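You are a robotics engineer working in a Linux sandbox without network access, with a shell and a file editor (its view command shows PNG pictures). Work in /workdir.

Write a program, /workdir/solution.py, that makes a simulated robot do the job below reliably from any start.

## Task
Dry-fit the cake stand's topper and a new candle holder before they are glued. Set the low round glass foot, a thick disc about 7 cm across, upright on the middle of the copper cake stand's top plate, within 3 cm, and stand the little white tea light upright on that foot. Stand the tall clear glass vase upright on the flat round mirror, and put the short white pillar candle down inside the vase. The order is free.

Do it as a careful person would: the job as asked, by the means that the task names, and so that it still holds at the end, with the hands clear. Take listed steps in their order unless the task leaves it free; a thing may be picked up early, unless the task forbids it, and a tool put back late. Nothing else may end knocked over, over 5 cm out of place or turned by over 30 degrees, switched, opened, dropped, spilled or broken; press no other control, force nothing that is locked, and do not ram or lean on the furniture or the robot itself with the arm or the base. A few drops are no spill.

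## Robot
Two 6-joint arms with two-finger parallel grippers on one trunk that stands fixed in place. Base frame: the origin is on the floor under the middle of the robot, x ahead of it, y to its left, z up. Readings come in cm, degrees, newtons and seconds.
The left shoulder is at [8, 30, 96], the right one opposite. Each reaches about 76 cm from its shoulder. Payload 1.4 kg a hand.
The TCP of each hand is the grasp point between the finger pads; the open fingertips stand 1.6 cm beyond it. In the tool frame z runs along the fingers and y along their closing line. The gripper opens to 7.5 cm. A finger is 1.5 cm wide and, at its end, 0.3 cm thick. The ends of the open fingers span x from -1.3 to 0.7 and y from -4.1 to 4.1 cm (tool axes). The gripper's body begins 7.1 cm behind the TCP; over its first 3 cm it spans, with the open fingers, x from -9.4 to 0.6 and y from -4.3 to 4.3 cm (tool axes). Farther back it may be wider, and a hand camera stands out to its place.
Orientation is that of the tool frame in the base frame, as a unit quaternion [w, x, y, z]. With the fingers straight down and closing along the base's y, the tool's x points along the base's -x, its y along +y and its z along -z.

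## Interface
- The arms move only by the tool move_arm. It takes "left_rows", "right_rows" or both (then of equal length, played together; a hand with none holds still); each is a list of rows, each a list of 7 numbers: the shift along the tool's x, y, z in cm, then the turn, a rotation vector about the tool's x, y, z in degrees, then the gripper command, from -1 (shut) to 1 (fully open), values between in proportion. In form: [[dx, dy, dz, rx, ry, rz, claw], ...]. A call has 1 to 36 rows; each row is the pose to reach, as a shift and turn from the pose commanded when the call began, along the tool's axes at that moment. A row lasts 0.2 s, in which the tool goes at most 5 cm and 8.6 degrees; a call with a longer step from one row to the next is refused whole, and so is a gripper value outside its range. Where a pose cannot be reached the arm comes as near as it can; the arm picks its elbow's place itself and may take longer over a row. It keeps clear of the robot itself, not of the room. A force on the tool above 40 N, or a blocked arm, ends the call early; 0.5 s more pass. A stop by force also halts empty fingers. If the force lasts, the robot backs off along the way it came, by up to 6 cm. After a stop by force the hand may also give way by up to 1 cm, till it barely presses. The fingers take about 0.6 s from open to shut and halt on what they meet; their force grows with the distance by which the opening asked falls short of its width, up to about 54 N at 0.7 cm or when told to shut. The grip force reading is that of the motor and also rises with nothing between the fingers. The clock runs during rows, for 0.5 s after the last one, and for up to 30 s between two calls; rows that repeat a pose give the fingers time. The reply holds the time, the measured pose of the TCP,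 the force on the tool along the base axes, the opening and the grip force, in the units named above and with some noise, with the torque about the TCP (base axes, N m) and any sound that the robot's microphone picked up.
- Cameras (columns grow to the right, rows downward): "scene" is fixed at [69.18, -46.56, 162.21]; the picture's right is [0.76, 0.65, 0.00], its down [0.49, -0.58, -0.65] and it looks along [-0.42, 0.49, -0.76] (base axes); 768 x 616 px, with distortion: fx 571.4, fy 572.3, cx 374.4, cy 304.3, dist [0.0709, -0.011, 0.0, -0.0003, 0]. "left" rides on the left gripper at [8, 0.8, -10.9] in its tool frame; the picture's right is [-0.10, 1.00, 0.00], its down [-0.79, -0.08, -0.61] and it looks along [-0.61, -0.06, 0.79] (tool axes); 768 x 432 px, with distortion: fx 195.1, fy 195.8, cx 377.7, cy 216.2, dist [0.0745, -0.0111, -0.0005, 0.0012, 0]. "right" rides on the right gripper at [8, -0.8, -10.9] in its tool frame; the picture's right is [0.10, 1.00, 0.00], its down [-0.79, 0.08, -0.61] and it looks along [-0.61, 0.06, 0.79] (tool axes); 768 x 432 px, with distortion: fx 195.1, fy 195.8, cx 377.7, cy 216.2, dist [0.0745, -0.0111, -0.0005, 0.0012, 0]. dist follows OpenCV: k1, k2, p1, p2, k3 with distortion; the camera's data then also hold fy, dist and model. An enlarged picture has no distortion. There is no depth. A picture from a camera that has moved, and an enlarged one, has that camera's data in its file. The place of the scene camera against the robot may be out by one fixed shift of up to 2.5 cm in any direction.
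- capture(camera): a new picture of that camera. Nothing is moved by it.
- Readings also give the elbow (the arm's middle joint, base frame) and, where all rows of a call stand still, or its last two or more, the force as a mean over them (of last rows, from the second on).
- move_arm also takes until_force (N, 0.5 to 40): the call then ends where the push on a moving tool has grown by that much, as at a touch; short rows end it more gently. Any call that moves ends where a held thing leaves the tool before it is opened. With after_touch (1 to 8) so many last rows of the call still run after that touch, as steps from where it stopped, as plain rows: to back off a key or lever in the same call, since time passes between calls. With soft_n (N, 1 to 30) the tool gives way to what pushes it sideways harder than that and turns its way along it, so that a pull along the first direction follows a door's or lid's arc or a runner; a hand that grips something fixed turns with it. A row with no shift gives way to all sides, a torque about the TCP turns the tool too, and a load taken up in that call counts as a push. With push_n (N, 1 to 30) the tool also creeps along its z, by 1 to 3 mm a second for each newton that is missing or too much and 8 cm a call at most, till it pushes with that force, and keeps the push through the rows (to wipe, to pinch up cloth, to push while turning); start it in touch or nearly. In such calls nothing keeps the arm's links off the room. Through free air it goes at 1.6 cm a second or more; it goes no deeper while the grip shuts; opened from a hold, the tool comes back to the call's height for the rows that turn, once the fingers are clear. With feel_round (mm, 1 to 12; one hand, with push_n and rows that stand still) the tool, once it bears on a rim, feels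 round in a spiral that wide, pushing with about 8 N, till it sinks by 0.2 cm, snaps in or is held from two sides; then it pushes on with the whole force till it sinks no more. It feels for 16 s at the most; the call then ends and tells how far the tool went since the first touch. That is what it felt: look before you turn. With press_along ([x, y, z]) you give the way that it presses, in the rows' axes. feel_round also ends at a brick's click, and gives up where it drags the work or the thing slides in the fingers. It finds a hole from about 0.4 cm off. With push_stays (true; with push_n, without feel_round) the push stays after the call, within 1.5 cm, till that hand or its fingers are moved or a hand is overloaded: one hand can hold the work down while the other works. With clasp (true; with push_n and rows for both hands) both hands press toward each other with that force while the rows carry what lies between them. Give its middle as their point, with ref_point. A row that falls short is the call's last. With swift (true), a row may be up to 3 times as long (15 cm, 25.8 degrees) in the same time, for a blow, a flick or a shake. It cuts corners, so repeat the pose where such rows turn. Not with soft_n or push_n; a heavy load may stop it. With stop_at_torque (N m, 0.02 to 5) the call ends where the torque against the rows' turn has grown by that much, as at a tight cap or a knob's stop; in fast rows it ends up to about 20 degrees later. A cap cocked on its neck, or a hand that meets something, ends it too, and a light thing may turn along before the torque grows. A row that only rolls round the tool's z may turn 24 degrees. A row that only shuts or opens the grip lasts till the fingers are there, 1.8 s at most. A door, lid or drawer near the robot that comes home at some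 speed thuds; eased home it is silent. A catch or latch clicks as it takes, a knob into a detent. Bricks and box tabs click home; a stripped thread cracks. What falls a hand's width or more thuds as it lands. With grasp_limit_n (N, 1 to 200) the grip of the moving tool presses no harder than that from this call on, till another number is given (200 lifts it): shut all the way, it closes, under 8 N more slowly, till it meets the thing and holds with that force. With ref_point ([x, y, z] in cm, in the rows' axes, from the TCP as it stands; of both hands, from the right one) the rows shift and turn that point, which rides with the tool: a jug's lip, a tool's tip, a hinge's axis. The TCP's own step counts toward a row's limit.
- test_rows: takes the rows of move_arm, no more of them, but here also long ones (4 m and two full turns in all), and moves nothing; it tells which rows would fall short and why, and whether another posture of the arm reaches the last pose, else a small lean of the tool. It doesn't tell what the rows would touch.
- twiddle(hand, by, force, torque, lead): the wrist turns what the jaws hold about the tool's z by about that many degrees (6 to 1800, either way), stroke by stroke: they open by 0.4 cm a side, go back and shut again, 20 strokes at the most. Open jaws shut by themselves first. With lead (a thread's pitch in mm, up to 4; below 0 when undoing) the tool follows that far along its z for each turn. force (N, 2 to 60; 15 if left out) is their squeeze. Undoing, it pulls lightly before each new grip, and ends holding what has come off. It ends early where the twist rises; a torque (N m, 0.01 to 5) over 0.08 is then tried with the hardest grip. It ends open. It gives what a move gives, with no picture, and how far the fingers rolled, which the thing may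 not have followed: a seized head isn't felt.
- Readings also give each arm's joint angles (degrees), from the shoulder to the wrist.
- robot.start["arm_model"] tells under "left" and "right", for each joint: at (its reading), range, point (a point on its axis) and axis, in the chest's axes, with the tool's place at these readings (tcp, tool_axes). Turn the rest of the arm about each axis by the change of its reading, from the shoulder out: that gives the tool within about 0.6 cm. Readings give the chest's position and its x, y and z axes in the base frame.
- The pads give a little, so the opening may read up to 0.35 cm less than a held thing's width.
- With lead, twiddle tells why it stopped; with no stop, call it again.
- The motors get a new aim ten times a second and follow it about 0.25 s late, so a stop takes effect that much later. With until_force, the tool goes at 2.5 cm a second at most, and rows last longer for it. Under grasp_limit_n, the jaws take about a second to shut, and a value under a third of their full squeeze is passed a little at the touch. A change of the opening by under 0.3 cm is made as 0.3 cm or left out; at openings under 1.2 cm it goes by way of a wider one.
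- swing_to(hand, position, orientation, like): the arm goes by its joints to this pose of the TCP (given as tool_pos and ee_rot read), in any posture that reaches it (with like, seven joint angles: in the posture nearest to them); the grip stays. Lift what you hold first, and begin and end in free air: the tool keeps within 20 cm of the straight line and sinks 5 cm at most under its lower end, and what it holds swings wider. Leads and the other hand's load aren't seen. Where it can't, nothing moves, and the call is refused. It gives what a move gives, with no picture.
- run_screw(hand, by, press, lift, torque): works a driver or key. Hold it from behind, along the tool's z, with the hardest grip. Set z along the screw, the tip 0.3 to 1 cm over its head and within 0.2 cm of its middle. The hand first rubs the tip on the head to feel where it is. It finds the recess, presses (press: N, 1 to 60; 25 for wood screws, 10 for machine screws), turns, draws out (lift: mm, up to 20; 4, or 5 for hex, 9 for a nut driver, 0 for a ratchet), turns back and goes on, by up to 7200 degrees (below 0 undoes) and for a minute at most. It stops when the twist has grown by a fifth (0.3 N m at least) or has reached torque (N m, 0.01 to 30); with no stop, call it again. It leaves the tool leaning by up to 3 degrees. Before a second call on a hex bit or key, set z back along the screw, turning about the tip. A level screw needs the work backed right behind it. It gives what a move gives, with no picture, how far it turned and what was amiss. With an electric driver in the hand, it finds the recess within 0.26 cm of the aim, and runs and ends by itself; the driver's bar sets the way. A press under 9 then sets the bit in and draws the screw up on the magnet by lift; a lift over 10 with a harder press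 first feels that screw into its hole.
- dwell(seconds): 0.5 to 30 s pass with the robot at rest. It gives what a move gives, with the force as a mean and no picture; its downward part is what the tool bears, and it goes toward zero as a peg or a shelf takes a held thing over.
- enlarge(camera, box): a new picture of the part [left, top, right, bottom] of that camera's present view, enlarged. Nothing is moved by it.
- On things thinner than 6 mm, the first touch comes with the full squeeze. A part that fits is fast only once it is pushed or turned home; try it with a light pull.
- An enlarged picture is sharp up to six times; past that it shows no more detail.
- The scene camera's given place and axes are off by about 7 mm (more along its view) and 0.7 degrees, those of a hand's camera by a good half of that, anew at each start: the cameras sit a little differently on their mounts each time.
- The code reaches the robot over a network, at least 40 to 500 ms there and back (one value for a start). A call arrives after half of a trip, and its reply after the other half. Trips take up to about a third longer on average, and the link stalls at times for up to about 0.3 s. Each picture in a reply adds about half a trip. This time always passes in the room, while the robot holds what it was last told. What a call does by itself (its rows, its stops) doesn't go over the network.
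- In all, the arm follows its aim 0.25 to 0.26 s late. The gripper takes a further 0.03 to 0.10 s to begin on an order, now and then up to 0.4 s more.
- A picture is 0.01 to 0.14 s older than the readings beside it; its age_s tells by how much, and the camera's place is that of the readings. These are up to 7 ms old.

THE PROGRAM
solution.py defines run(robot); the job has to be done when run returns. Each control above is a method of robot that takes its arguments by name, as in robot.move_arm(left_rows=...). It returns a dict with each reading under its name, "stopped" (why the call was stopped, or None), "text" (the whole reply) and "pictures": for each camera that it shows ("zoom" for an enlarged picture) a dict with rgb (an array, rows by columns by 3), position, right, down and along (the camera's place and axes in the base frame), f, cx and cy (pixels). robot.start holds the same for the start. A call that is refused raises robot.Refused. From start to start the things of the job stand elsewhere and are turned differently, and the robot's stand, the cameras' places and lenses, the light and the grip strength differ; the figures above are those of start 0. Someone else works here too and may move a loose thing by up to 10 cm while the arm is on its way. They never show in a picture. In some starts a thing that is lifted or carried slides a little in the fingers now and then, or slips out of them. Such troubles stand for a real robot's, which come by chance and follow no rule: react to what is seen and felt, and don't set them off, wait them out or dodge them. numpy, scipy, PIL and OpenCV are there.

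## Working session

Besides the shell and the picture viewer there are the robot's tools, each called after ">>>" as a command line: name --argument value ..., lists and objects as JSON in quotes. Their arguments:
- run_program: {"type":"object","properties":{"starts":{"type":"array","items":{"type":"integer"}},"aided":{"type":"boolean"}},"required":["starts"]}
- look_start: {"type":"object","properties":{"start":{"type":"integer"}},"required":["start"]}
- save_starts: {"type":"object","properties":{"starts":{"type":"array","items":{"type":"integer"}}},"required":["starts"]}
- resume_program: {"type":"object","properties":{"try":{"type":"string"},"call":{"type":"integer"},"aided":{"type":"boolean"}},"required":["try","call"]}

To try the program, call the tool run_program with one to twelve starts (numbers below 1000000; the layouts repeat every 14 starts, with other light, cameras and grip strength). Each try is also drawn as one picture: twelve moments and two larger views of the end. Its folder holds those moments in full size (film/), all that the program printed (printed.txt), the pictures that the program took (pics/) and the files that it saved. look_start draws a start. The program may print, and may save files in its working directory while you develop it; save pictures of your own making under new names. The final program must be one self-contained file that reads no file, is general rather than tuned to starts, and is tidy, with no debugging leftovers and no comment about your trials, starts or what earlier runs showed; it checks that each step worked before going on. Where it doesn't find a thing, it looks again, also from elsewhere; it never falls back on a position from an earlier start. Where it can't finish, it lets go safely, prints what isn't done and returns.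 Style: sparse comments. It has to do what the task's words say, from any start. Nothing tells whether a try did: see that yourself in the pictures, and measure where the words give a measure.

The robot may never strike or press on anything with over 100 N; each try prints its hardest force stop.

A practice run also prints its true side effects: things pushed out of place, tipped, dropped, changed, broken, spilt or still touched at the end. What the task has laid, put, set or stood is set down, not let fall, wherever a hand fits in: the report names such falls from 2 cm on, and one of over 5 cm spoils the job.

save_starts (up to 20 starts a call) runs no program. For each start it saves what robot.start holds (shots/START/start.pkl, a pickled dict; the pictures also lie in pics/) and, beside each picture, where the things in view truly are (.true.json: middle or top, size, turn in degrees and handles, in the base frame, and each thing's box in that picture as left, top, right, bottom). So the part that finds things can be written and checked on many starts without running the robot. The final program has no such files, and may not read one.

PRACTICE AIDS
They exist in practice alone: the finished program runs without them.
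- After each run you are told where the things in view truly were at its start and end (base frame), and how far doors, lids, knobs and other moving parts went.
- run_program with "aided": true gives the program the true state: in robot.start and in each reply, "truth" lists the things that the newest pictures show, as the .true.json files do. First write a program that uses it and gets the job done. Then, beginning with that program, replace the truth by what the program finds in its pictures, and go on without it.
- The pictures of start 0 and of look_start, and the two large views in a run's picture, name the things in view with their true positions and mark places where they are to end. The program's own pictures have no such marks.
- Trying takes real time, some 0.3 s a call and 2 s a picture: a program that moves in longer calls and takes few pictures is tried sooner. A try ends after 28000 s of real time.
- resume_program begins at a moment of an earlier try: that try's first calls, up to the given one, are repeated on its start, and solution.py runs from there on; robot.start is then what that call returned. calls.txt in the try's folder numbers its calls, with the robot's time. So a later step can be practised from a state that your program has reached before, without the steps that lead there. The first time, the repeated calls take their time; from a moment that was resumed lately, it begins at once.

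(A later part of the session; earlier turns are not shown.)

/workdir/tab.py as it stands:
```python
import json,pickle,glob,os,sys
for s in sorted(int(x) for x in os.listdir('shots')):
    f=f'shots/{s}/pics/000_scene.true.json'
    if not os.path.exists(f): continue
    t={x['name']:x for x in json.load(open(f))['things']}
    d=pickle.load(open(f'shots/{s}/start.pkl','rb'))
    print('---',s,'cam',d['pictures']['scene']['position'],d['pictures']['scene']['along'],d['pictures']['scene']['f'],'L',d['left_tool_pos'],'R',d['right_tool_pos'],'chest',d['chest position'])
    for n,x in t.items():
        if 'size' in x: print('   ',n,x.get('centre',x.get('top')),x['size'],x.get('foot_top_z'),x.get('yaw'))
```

View /workdir/v/a.png

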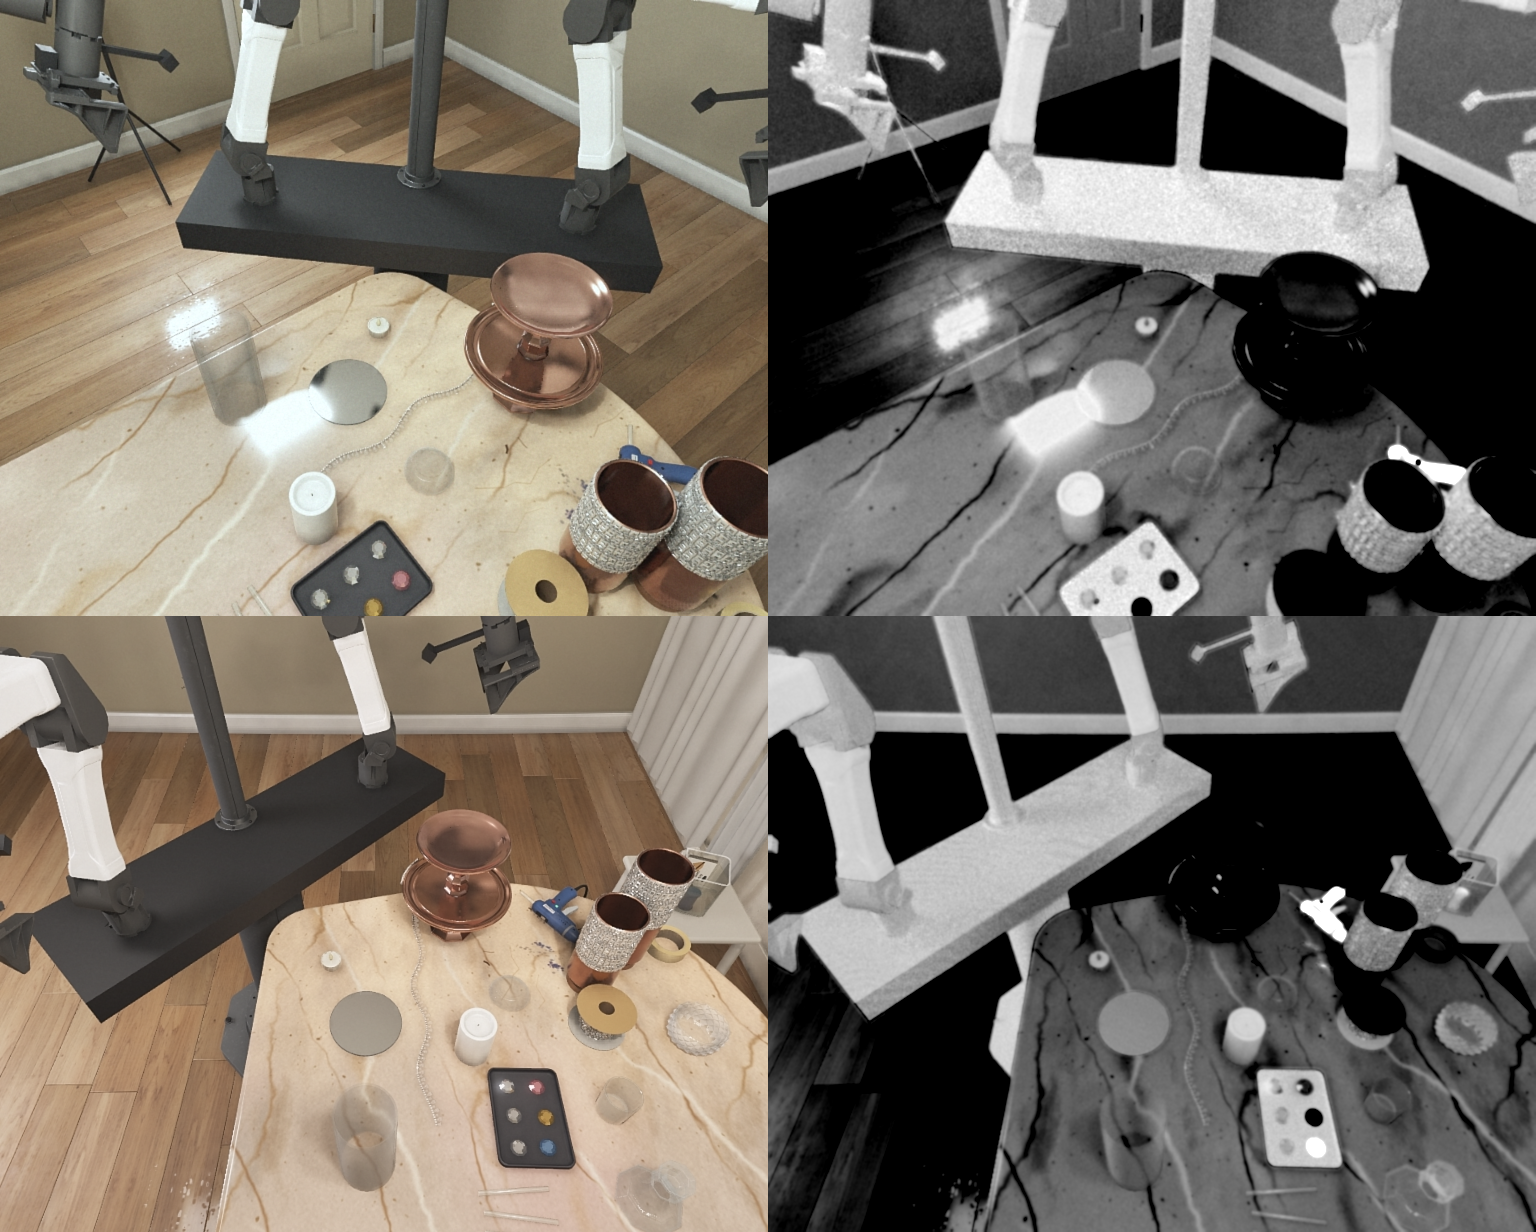

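```bash
cd /workdir && ls && ls src runs && cat src/dev.py && cat reg0.py
```

```text
mont.py
pics
reach.py
reg0.py
runs
shots
solution.py
src
start0
t.py
tab.py
v
runs:
002_start0
003_start0
004_start4
005_start4
006_start4
007_start2
008_start2
008_start8
009_start11

src:
dev.py
e1.py
e2.py
e3.py
e4.py
e5.py
e6.py
e7.py
import numpy as np, pickle, os, sys, cv2
from scipy.spatial.transform import Rotation as Rot
def q2R(q): return Rot.from_quat([q[1],q[2],q[3],q[0]]).as_matrix()
def R2q(R):
    q=Rot.from_matrix(R).as_quat(); return [q[3],q[0],q[1],q[2]]
def rv(v): return Rot.from_rotvec(np.radians(v)).as_matrix()
DOWN=np.diag([-1.,1,-1])
def ori(yaw,pitch=0,roll=0):
    """yaw about z; pitch>0 leans the fingers outward (away from the robot)"""
    return rv([0,0,yaw])@rv([0,-pitch,0])@rv([roll,0,0])@DOWN
def project(p,P):
    P=np.asarray(P,float)-p['position']
    z=P@p['along']; x=P@p['right']/z; y=P@p['down']/z
    if 'dist' in p:
        k1,k2,p1,p2,k3=p['dist']; r2=x*x+y*y; g=1+k1*r2+k2*r2*r2+k3*r2**3
        x,y=x*g+2*p1*x*y+p2*(r2+2*x*x),y*g+p1*(r2+2*y*y)+2*p2*x*y
    return np.stack([p['f']*x+p['cx'],p.get('fy',p['f'])*y+p['cy']],-1)
def fk(m,q,chest=np.array([0,0,96.])):
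    R=np.eye(3); t=np.zeros(3); pts=[];axs=[]
    for i in range(7):
        a=np.array(m['axis'][i]); p=np.array(m['point'][i])
        pts.append(R@p+t+chest); axs.append(R@a)
        if not a.any(): continue
        r=rv(a/np.linalg.norm(a)*(q[i]-m['at'][i]))
        t=R@(p-r@p)+t; R=R@r
    return R@np.array(m['tcp'])+t+chest, R@np.array(m['tool_axes']).T, np.array(pts), np.array(axs)
def ik(m,P,R,q0=None,margin=0):
    q=np.array(m['at'] if q0 is None else q0,float)
    lo=np.array(m['range'])[:,0]+margin; hi=np.array(m['range'])[:,1]-margin; lo[2]=hi[2]=0
    for it in range(100):
        p,r,pts,axs=fk(m,q)
        e=np.r_[P-p,20*Rot.from_matrix(R@r.T).as_rotvec()]
        if np.linalg.norm(e)<0.01: break
        J=np.vstack([np.cross(axs,p-pts).T,20*axs.T])
        d=np.degrees(np.linalg.solve(J.T@J+1.0*np.eye(7),J.T@e))
        d*=min(1,20/np.abs(d).max())
        q=np.clip(q+d,lo,hi)
    return q,np.linalg.norm(e)
class Dev:
    def __init__(s,robot):
        s.r=robot; s.last=robot.start; s.log=[]; s.grip={'left':1,'right':1}
        s.keep('start',robot.start)
    def keep(s,tag,r):
        s.log.append((tag,r)); 
        if 'right_tool_pos' in r: s.last=r
        return r
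    def pose(s,h): return np.array(s.last[h+'_tool_pos']),q2R(s.last[h+'_ee_rot'])
    def go(s,h,P=None,R=None,g=None,step=4.,ang=7.,hold=0,tag='',**kw):
        p,r=s.pose(h)
        P=p if P is None else np.array(P,float); R=r if R is None else R
        if g is not None: s.grip[h]=g
        d=r.T@(P-p); w=np.degrees(Rot.from_matrix(r.T@R).as_rotvec())
        n=int(max(1,np.ceil(np.linalg.norm(d)/step),np.ceil(np.linalg.norm(w)/ang)))
        rows=[[*(d*k/n),*(w*k/n),s.grip[h]] for k in range(1,n+1)]
        rows+= [rows[-1]]*hold
        res=s.keep(tag or 'go',s.r.move_arm(**{h+'_rows':[[float(x) for x in a] for a in rows]},**kw))
        p2,r2=s.pose(h)
        print(len(s.log)-1,tag,h,'t',res['time'],'aim',np.round(P,2),'at',p2,'rot err',np.round(np.degrees(Rot.from_matrix(r2@R.T).as_rotvec()),1),'F',res[h+'_wrist_force'],'w',res[h+'_grip_width'],res[h+'_grip_force'],'q',res[h+'_joint angles'],res['stopped'],list(res['pictures']))
        return res
    def cap(s,c,tag='cap'): return s.keep(tag,s.r.capture(camera=c))
    def zoom(s,c,P,rad,tag='zoom'):
        pic=[r['pictures'][c] for t,r in s.log if c in r.get('pictures',{})][-1]
        u=project(pic,P); h=rad*pic['f']/((np.array(P)-pic['position'])@pic['along'])
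        H,W=pic['rgb'].shape[:2]
        box=[int(max(0,u[0]-h)),int(max(0,u[1]-h)),int(min(W,u[0]+h)),int(min(H,u[1]+h))]
        r=s.keep(tag,s.r.enlarge(camera=c,box=box)); print(len(s.log)-1,tag,box,r['pictures']['zoom']['rgb'].shape); return r
    def truth(s,n):
        for t,r in s.log[::-1]:
            for x in r.get('truth',[]):
                if x['name']==n: return np.array(x.get('centre',x.get('top')))
    def save(s): pickle.dump(s.log,open('log.pkl','wb'))
def aik(h,P,R):
    """analytic joint angles (right-arm sign convention), or None"""
    b=np.array([6.,30. if h=='left' else -30.,96.])
    W=P+R@np.array([-4.4,0,-16.62])-b
    j1=np.arctan2(W[1],W[0]); u=np.array([np.cos(j1),np.sin(j1),0]); n=np.array([-u[1],u[0],0]); a=R[:,2]
    lean=np.arctan2(a@u,-a[2]); j5=np.arcsin(np.clip(a@n,-1,1))
    r=W@u-2-7.41*np.sin(lean); z=W[2]+7.41*np.cos(lean)
    L1,L2=26.4,np.hypot(24.5,6); D=np.hypot(r,z)
    c=(L1*L1+L2*L2-D*D)/(2*L1*L2)
    if abs(c)>1: return None
    el=np.pi-np.arccos(c)
    j2=np.arctan2(r,z)-np.arctan2(L2*np.sin(el),L1+L2*np.cos(el))
    j3=el+np.arctan2(6,24.5)
    j4=np.pi-j2-j3-lean
    x0=-(u*np.cos(lean)+np.array([0,0,1])*np.sin(lean)); y0=np.cross(a,x0)
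    j6=np.arctan2(R[:,0]@y0,R[:,0]@x0)
    return np.degrees([j1,j2,0,j3,j4,np.pi/2-j5,j6])
class Dev2(Dev):
    def __init__(s,robot):
        super().__init__(robot); s.cmd={h:s.pose(h) for h in('left','right')}
    def show(s,tag,h,res):
        P,R=s.cmd[h]; p2,r2=s.pose(h); res['cmd']=dict(s.cmd)
        print(len(s.log)-1,tag,h,'t',res['time'],'cmd',np.round(P,2),'err',np.round(p2-P,2),'rot',np.round(np.degrees(Rot.from_matrix(r2@R.T).as_rotvec()),1),'F',res[h+'_wrist_force'],'w',res[h+'_grip_width'],res[h+'_grip_force'],res['stopped'] or '',flush=True)
    def swing(s,h,P,R,tag='swing'):
        res=s.keep(tag,s.r.swing_to(hand=h,position=[float(x) for x in P],orientation=[float(x) for x in R2q(R)]))
        s.cmd[h]=(np.array(P,float),R); s.show(tag,h,res); return res
    def go(s,h,P=None,R=None,g=None,step=4.,ang=7.,hold=0,tag='',**kw):
        p,r=s.cmd[h]
        P=p if P is None else np.array(P,float); R=r if R is None else R
        q=aik(h,P,R)
        if q is None or q[4]>88 or q[3]<15: print('UNREACHABLE',P,q)
        if g is not None: s.grip[h]=g
        d=r.T@(P-p); w=np.degrees(Rot.from_matrix(r.T@R).as_rotvec())
        n=int(max(1,np.ceil(np.linalg.norm(d)/step),np.ceil(np.linalg.norm(w)/ang)))
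        rows=[[*(d*k/n),*(w*k/n),s.grip[h]] for k in range(1,n+1)]
        rows+= [rows[-1]]*hold
        res=s.keep(tag or 'go',s.r.move_arm(**{h+'_rows':[[float(x) for x in a] for a in rows]},**kw))
        s.cmd[h]=(P,R)
        s.show(tag,h,res)
        if res['stopped']: s.cmd[h]=s.pose(h)
        return res
    def by(s,h,d,**kw): return s.go(h,s.cmd[h][0]+np.array(d,float),**kw)
    def thing(s,n):
        for t,r in s.log[::-1]:
            for x in r.get('truth',[]):
                if x['name']==n: return x
def yawto(h,T): return np.degrees(np.arctan2(T[1]-(30 if h=='left' else -30),T[0]-6))
import sys; sys.path.insert(0,'src')
from dev import *
from scipy.optimize import least_squares
np.set_printoptions(linewidth=200,suppress=True,precision=2,floatmode='fixed',sign=' ')
Z=76.; RES=0.125
xs=np.arange(15,95,RES); ys=np.arange(-50,50,RES)
G=np.stack(np.meshgrid(xs,ys,[Z],indexing='ij'),-1)[:,:,0]
def axes(p): return np.array([p['right'],p['down'],p['along']]).T
def moved(p,x):
    R=Rot.from_rotvec(x[3:]).as_matrix()@axes(p); q=dict(p); q['position']=p['position']+x[:3]; q['right'],q['down'],q['along']=R.T; return q
def rect(p,hand=False):
    uv=project(p,G).clip(-9,9999).astype(np.float32); H,W=p['rgb'].shape[:2]
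    z=(G-p['position'])@p['along']; dist=np.linalg.norm(G-p['position'],axis=-1)
    ok=(z>0.42*dist)&(uv[...,0]>1)&(uv[...,0]<W-2)&(uv[...,1]>1)&(uv[...,1]<H-2)
    g=np.log(p['rgb'].astype(np.float32)@np.float32([0.15,.4,.45])+10)
    if hand:
        ok&=dist**2/(p['position'][2]-Z)<90
        ok&=~((uv[...,1]>188)&(abs(uv[...,0]-368)<70+(uv[...,1]-188)*0.9))
    im=cv2.remap(g,uv[...,0],uv[...,1],cv2.INTER_LINEAR)
    return im,ok
def band(im,ok):
    w=ok.astype(np.float32)
    b=lambda s: cv2.GaussianBlur(im*w,(0,0),s)/(cv2.GaussianBlur(w,(0,0),s)+1e-6)
    d=(b(1.3)-b(5))*w
    return np.tanh(d/0.03).astype(np.float32)
def matches(ref,rok,im,ok,S,P=18):
    out=[]
    for i in range(P+S,len(xs)-P-S,P):
        for j in range(P+S,len(ys)-P-S,P):
            if not ok[i-P:i+P+1,j-P:j+P+1].all() or not rok[i,j]: continue
            c=cv2.matchTemplate(ref[i-P-S:i+P+S+1,j-P-S:j+P+S+1],im[i-P:i+P+1,j-P:j+P+1],cv2.TM_CCOEFF_NORMED)
            a,b=np.unravel_index(c.argmax(),c.shape)
            if c[a,b]<0.45 or min(a,b)==0 or max(a,b)==2*S: continue
            da=0.5*(c[a+1,b]-c[a-1,b])/(2*c[a,b]-c[a+1,b]-c[a-1,b]); db=0.5*(c[a,b+1]-c[a,b-1])/(2*c[a,b]-c[a,b+1]-c[a,b-1])
            out.append([*G[i,j],*(G[i,j]+RES*np.array([a+da-S,b+db-S,0])),c[a,b]])
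    return np.array(out).reshape(-1,7)
def hit(p,ray):  # camera-frame rays to the table
    d=ray@axes(p).T; return p['position']+d*((Z-p['position'][2])/d[:,2])[:,None]
def analyse(path):
    log=pickle.load(open(path,'rb'))
    sc=log[0][1]['pictures']['scene']
    ref=np.zeros(G.shape[:2],np.float32); rok=np.zeros(G.shape[:2],bool)
    for t,r in log:
        if t=='tile':
            im,ok=rect(r['pictures']['zoom']); b=band(im,ok); ref[ok]=b[ok]; rok|=ok
    cv2.imwrite('v/ref.png',ref*120+128)
    views=[];last=None
    for t,r in log:
        if 'right_tool_pos' in r: last=r
        for h in ('left','right'):
            if t=='cap' and h in r['pictures']:
                p=r['pictures'][h]; x=np.zeros(6)
                for S in (40,10,4):
                    q=moved(p,x); im,ok=rect(q,True); b=band(im,ok); m=matches(ref,rok,b,ok,S)
                    if len(m)<8: break
                    rays=(m[:,:3]-q['position'])@axes(q)
                    Hm,inl=cv2.findHomography(m[:,:2],m[:,3:5],cv2.RANSAC,0.3)
                    inl=inl.ravel()>0
                    f=lambda x:np.r_[((hit(moved(p,x),rays[inl])-m[inl,3:6])[:,:2]/0.1).ravel(),x[:3]/3,x[3:]/0.1]
                    x=least_squares(f,x,loss='soft_l1').x
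                else:
                    views.append((h,p,x,rays[inl],(m[inl,3:6]-sc['position'])@axes(sc),last))
                    if len(views)==3: cv2.imwrite('v/hand.png',b*120+128)
    def f(x):
        s=moved(sc,x[:6]); out=[x[:3]/2,x[3:6]/0.012]
        for k,(h,p,_,a,b,_) in enumerate(views):
            y=x[6+6*k:12+6*k]; q=moved(p,y); v=(hit(s,b)-q['position'])@axes(q); e=(v[:,:2]/v[:,2:]-a[:,:2]/a[:,2:])*195/0.4; e=e/(1+(e**2).sum(1,keepdims=True)/4)**.25; out+=[e.ravel(),y[:3]/1.0,y[3:]/0.1]
        return np.concatenate(out)
    x=least_squares(f,np.concatenate([np.zeros(6)]+[v[2] for v in views]),x_scale='jac').x
    print('scene',x[:3],np.degrees(x[3:6]))
    s=moved(sc,x[:6]); out=[]
    for k,(h,p,_,a,b,r) in enumerate(views):
        y=x[6+6*k:12+6*k]; res=(hit(moved(p,y),a)-hit(s,b))[:,:2]
        R=q2R(r[h+'_ee_rot']); T=np.array(r[h+'_tool_pos'])
        dT=y[:3]+np.cross(y[3:],T-p['position'])
        print(h[0],len(a),'rms %.2f'%res.std(),'cam',y[:3],'tcp',dT,'rot(base)',np.degrees(y[3:]),'rot(tool)',np.degrees(R.T@y[3:]),'q',np.round(r[h+'_joint angles']).astype(int)[[0,1,3,4,5,6]])
        out.append((h,p,y,r))
    return s,out
if __name__=='__main__':
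    for a in sys.argv[1:]: pickle.dump(analyse(a),open(a+'.reg','wb'))
```

View /workdir/start0/pics/000_scene.png

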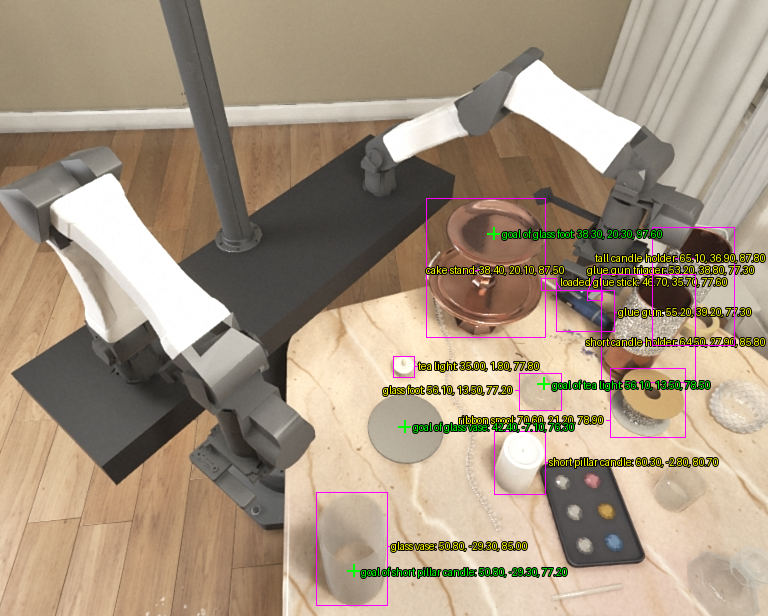

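View /workdir/v/b.png

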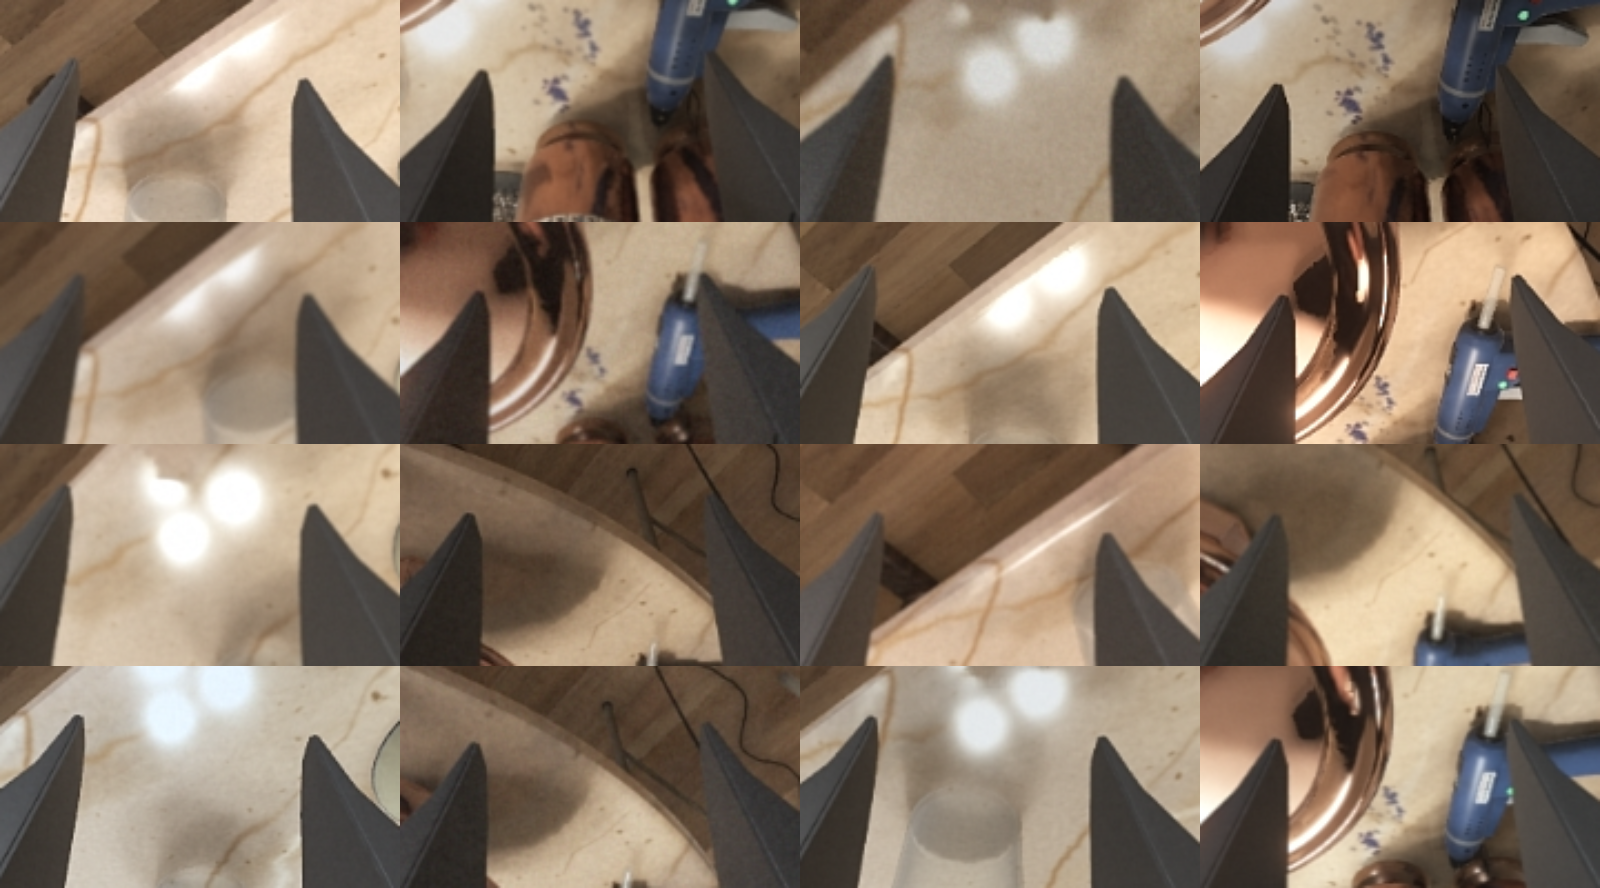

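```bash
cd /workdir && python3 tab.py 2>&1 | head -40; cat > t.py <<'EOF'
import sys; sys.path.insert(0,'src')
from dev import *
np.set_printoptions(linewidth=200,suppress=True,precision=2)
s=pickle.load(open('shots/0/start.pkl','rb'))
print(s.keys())
for h in ('left','right'):
    for k,v in s['arm_model'][h].items(): print(h,k,v)
print({k:(v if k!='rgb' else v.shape) for k,v in s['pictures']['right'].items()})
log=pickle.load(open('runs/008_start2/log.pkl','rb'))
for t,r in log:
    if t=='tile': print({k:(v if k!='rgb' else v.shape) for k,v in r['pictures']['zoom'].items()}, r.keys()); break
print({k:(v if k!='rgb' else v.shape) for k,v in log[0][1]['pictures']['scene'].items()})
for t,r in log:
    if t=='cap': print(r.keys(), r['text']); break
EOF
python3 t.py; cat src/e6.py
```

```text
--- 0 cam [ 69.18 -46.56 162.21] [-0.4184  0.4947 -0.7617] 571.4 L [49.78, 30.06, 88.75] R [30.57, -29.96, 88.46] chest [0.0, -0.01, 96.01]
    glass foot [56.1, 13.5, 77.2] [7.2, 7.2, 2.4] [76.0, 78.5] -151.0
    cake stand's top plate [38.3, 20.3, 97.6] [8.0, 8.0] None -45.0
    tea light [35.0, 1.8, 77.8] [3.8, 3.8, 3.6] [76.0, 79.6] -157.0
    glass foot's top [56.1, 13.5, 78.5] [4.0, 4.0] None -151.0
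    glass vase [50.8, -29.3, 85.0] [8.2, 8.2, 18.0] [76.0, 94.0] 124.0
    round mirror [42.4, -7.1, 76.3] [8.4, 8.4] None -45.0
    short pillar candle [60.3, -2.8, 80.7] [5.8, 5.8, 9.4] [76.0, 85.4] 132.0
    glue gun [55.2, 39.2, 77.3] [13.8, 12.5, 3.0] [75.4, 79.2] -9.0
    cake stand [38.4, 20.1, 87.5] [20.2, 20.6, 22.9] [76.0, 98.9] -45.0
    short candle holder [64.5, 27.9, 85.8] [8.6, 8.6, 19.6] [76.0, 95.6] -25.0
    tall candle holder [65.1, 36.9, 87.8] [8.7, 8.7, 23.6] [76.0, 99.6] -5.0
    ribbon spool [70.6, 21.2, 78.9] [9.4, 9.4, 5.8] [76.0, 81.8] -45.0
--- 1 cam [ 84.28 -46.33 142.16] [-0.5813  0.593  -0.5572] 651.5 L [49.72, 30.11, 88.57] R [39.97, -30.08, 88.42] chest [0.01, -0.0, 95.98]
    glass foot [55.1, 13.5, 77.2] [7.2, 7.2, 2.4] [76.0, 78.5] -59.0
    cake stand's top plate [38.3, 20.3, 97.6] [8.0, 8.0] None -45.0
    tea light [36.2, 2.5, 77.8] [3.8, 3.8, 3.6] [76.0, 79.6] 53.0
    glass foot's top [55.1, 13.5, 78.5] [4.0, 4.0] None -59.0
    glass vase [52.4, -14.6, 85.0] [8.2, 8.2, 18.0] [76.0, 94.0] 148.0
    round mirror [42.4, -7.1, 76.3] [8.4, 8.4] None -45.0
    short pillar candle [63.4, -6.9, 80.7] [5.8, 5.8, 9.4] [76.0, 85.4] -137.0
    glue gun [55.2, 39.2, 77.3] [13.8, 12.5, 3.0] [75.4, 79.2] -9.0
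    cake stand [38.4, 20.1, 87.5] [20.2, 20.6, 22.9] [76.0, 98.9] -45.0
    short candle holder [64.5, 27.9, 85.8] [8.6, 8.6, 19.6] [76.0, 95.6] -25.0
    tall candle holder [65.1, 36.9, 87.8] [8.7, 8.7, 23.6] [76.0, 99.6] -5.0
    ribbon spool [70.6, 21.2, 78.9] [9.4, 9.4, 5.8] [76.0, 81.8] -45.0
--- 2 cam [ 94.37   4.28 155.21] [-0.6824 -0.0916 -0.7252] 591.8 L [39.56, 30.15, 88.75] R [30.63, -30.12, 88.47] chest [-0.0, 0.01, 96.0]
    glass foot [54.5, 6.9, 77.2] [7.2, 7.2, 2.4] [76.0, 78.5] -6.0
    cake stand's top plate [38.5, 20.3, 97.6] [8.0, 8.0] None -46.0
    tea light [29.1, -3.8, 77.8] [3.8, 3.8, 3.6] [76.0, 79.6] 120.0
    glass foot's top [54.5, 6.9, 78.5] [4.0, 4.0] None -6.0
    glass vase [47.2, -23.5, 85.0] [8.2, 8.2, 18.0] [76.0, 94.0] 8.0
    round mirror [42.4, -7.1, 76.3] [8.4, 8.4] None -45.0
    short pillar candle [64.3, -7.7, 80.7] [5.8, 5.8, 9.4] [76.0, 85.4] -53.0
    cake stand [38.5, 20.1, 87.5] [20.2, 20.6, 22.9] [76.0, 98.9] -46.0
    glue gun [55.2, 39.2, 77.3] [13.8, 12.5, 3.0] [75.4, 79.2] -9.0
    short candle holder [64.5, 27.9, 85.8] [8.6, 8.6, 19.6] [76.0, 95.6] -25.0
    tall candle holder [65.1, 36.9, 87.8] [8.7, 8.7, 23.6] [76.0, 99.6] -5.0
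--- 3 cam [ 84.12 -32.25 160.14] [-0.594   0.3214 -0.7375] 602.0 L [39.88, 30.22, 88.67] R [30.69, -29.96, 88.45] chest [0.01, -0.01, 96.0]
    glass foot [53.0, 13.0, 77.2] [7.2, 7.2, 2.4] [76.0, 78.5] 138.0
dict_keys(['stopped', 'text', 'time', 'left_tool_pos', 'left_ee_rot', 'left_wrist_force', 'left_ft_torque', 'left_grip_width', 'left_grip_force', 'left_joint angles', 'left_elbow', 'right_tool_pos', 'right_ee_rot', 'right_wrist_force', 'right_ft_torque', 'right_grip_width', 'right_grip_force', 'right_joint angles', 'right_elbow', 'chest position', 'chest axes', 'pictures', 'arm_model'])
left at [0.03, 51.82, 0.0, 50.79, 76.85, 90.3, -0.25]
left range [[-148.0, 173.0], [-88.0, 118.0], [0.0, 0.0], [2.0, 175.0], [-88.0, 88.0], [2.0, 178.0], [-118.0, 118.0]]
left point [[6.0, 30.0, -4.09], [8.0, 30.0, 0.0], [8.0, 30.0, 0.0], [28.75, 29.99, 16.32], [53.97, 29.97, 16.82], [57.99, 29.97, 9.46], [54.08, 29.99, 5.89]]
left axis [[0.0, 0.0, -1.0], [0.0005, 1.0, 0.0], [0.0, 0.0, 0.0], [0.0005, 1.0, 0.0], [0.0005, 1.0, 0.0], [1.0, -0.0005, 0.0095], [-0.0095, -0.0053, 0.9999]]
left slides [False, False, False, False, False, False, False]
left tcp [49.8, 30.08, -7.25]
left tool_axes [[-0.9999, 0.0049, -0.0095], [0.0049, 1.0, 0.0053], [0.0095, 0.0053, -0.9999]]
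right at [-0.18, 7.96, 0.0, 118.3, 53.7, 89.6, -0.19]
right range [[-148.0, 173.0], [-88.0, 118.0], [0.0, 0.0], [2.0, 175.0], [-88.0, 88.0], [2.0, 178.0], [-118.0, 118.0]]
right point [[6.0, -30.0, -4.09], [8.0, -30.0, 0.0], [8.0, -30.0, 0.0], [11.66, -30.02, 26.15], [34.96, -30.09, 16.49], [38.92, -30.1, 9.09], [34.97, -30.07, 5.56]]
right axis [[0.0, 0.0, 1.0], [0.0031, 1.0, 0.0], [0.0, 0.0, 0.0], [0.0031, 1.0, 0.0], [0.0031, 1.0, 0.0], [-1.0, 0.0031, -0.0007], [0.0007, 0.007, -1.0]]
right slides [False, False, False, False, False, False, False]
right tcp [30.58, -29.97, -7.54]
right tool_axes [[-1.0, -0.0002, -0.0007], [-0.0002, 1.0, 0.007], [0.0007, 0.007, -1.0]]
{'position': array([ 22.68, -30.82,  99.28]), 'right': array([-0.1 ,  1.  ,  0.01]), 'down': array([0.79, 0.07, 0.61]), 'along': array([ 0.61,  0.06, -0.79]), 'f': 195.1, 'cx': 377.7, 'cy': 216.2, 'fy': 195.8, 'dist': array([ 0.07, -0.01, -0.  ,  0.  ,  0.  ]), 'model': 'radial', 'age_s': 0.079, 'rgb': (432, 768, 3)}
{'position': array([ 94.37,   4.28, 155.21]), 'right': array([-0.13,  0.99,  0.  ]), 'down': array([ 0.72,  0.1 , -0.69]), 'along': array([-0.68, -0.09, -0.73]), 'f': 1582.2, 'cx': 485.3, 'cy': 399.2, 'age_s': 0.134, 'rgb': (614, 768, 3)} dict_keys(['stopped', 'text', '2.67 times; it has an f, cx and cy of its own', 'truth', 'pictures'])
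{'position': array([ 94.37,   4.28, 155.21]), 'right': array([-0.13,  0.99,  0.  ]), 'down': array([ 0.72,  0.1 , -0.69]), 'along': array([-0.68, -0.09, -0.73]), 'f': 591.8, 'cx': 374.4, 'cy': 304.3, 'fy': 592.8, 'dist': array([ 0.07, -0.01,  0.  , -0.  ,  0.  ]), 'model': 'radial', 'age_s': 0.11, 'rgb': (616, 768, 3)}
dict_keys(['stopped', 'text', 'taken', 'truth', 'pictures']) taken
def run(robot):
    d=Dev2(robot); rng=np.random.default_rng(1)
    try:
        S=d.truth('cake stand'); M=d.truth('round mirror')
        d.by('left',[-1,9,0]); d.go('left',[28,42,101],ori(20,15))
        d.swing('left',[22,48,106],ori(45,25))
        h='right'
        d.go(h,[30,-32,101],ori(0,15))
        d.swing(h,[20,-48,106],ori(-45,25))
        d.cap('scene')
        for box in ([192,154,480,385],[460,154,748,385],[192,385,480,616],[460,385,748,616]):
            d.keep('tile',robot.enlarge(camera='scene',box=box))
        d.swing(h,[30,-30,104],ori(0,20))
        d.swing(h,[34,-18,103],ori(25,20))
        for P,pit,spin in (([M[0],M[1],100],22,0),([M[0],M[1],88],10,0),([M[0]-3,M[1]+4,84],5,40),([M[0]+2,M[1],88],20,-50),([M[0],M[1],102],30,-80),([M[0]+14,M[1]+6,100],50,0),([M[0]+10,M[1]+12,92],40,0),([M[0]+8,M[1]+8,100],40,60),([M[0]-6,M[1]-2,104],20,0)):
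            R=rv([0,0,spin])@ori(yawto(h,P),0) if False else ori(yawto(h,P),pit)@rv([0,0,spin])
            d.go(h,P,R,tag='pose'); d.cap(h)
            for st in ([0,0,.5],[0,0,.5],[0,0,.5],[0,0,.5],[0,0,.5],[0,0,-.5],[0,0,-.5],[0,0,-.5],[0,0,-.5],[0,0,-.5]) if spin==0 else ([.4,0,0],[.4,0,0],[0,.4,0],[0,.4,0],[-.4,0,0],[-.4,0,0],[0,-.4,0],[0,-.4,0]):
                d.by(h,st,tag='step')
            d.cap(h)
        d.swing(h,[30,-30,104],ori(0,20)); d.swing(h,[20,-48,106],ori(-45,25))
        h='left'
        d.swing(h,[30,34,110],ori(8,35))
        for P,pit,spin in (([S[0],S[1],108],30,0),([S[0]-4,S[1]-18,108],35,0),([S[0]+6,S[1]-20,106],45,0),([S[0]-4,S[1]-24,100],25,40),([S[0]-8,S[1]-22,92],10,0),([S[0]-8,S[1]-22,106],30,-50),([S[0],S[1],108],30,60)):
            R=ori(yawto(h,P),pit)@rv([0,0,spin])
            d.go(h,P,R,tag='pose'); d.cap(h)
            for k in range(4): d.by(h,rng.normal(0,.6,3),tag='step')
            d.cap(h)
    finally: d.save()
```

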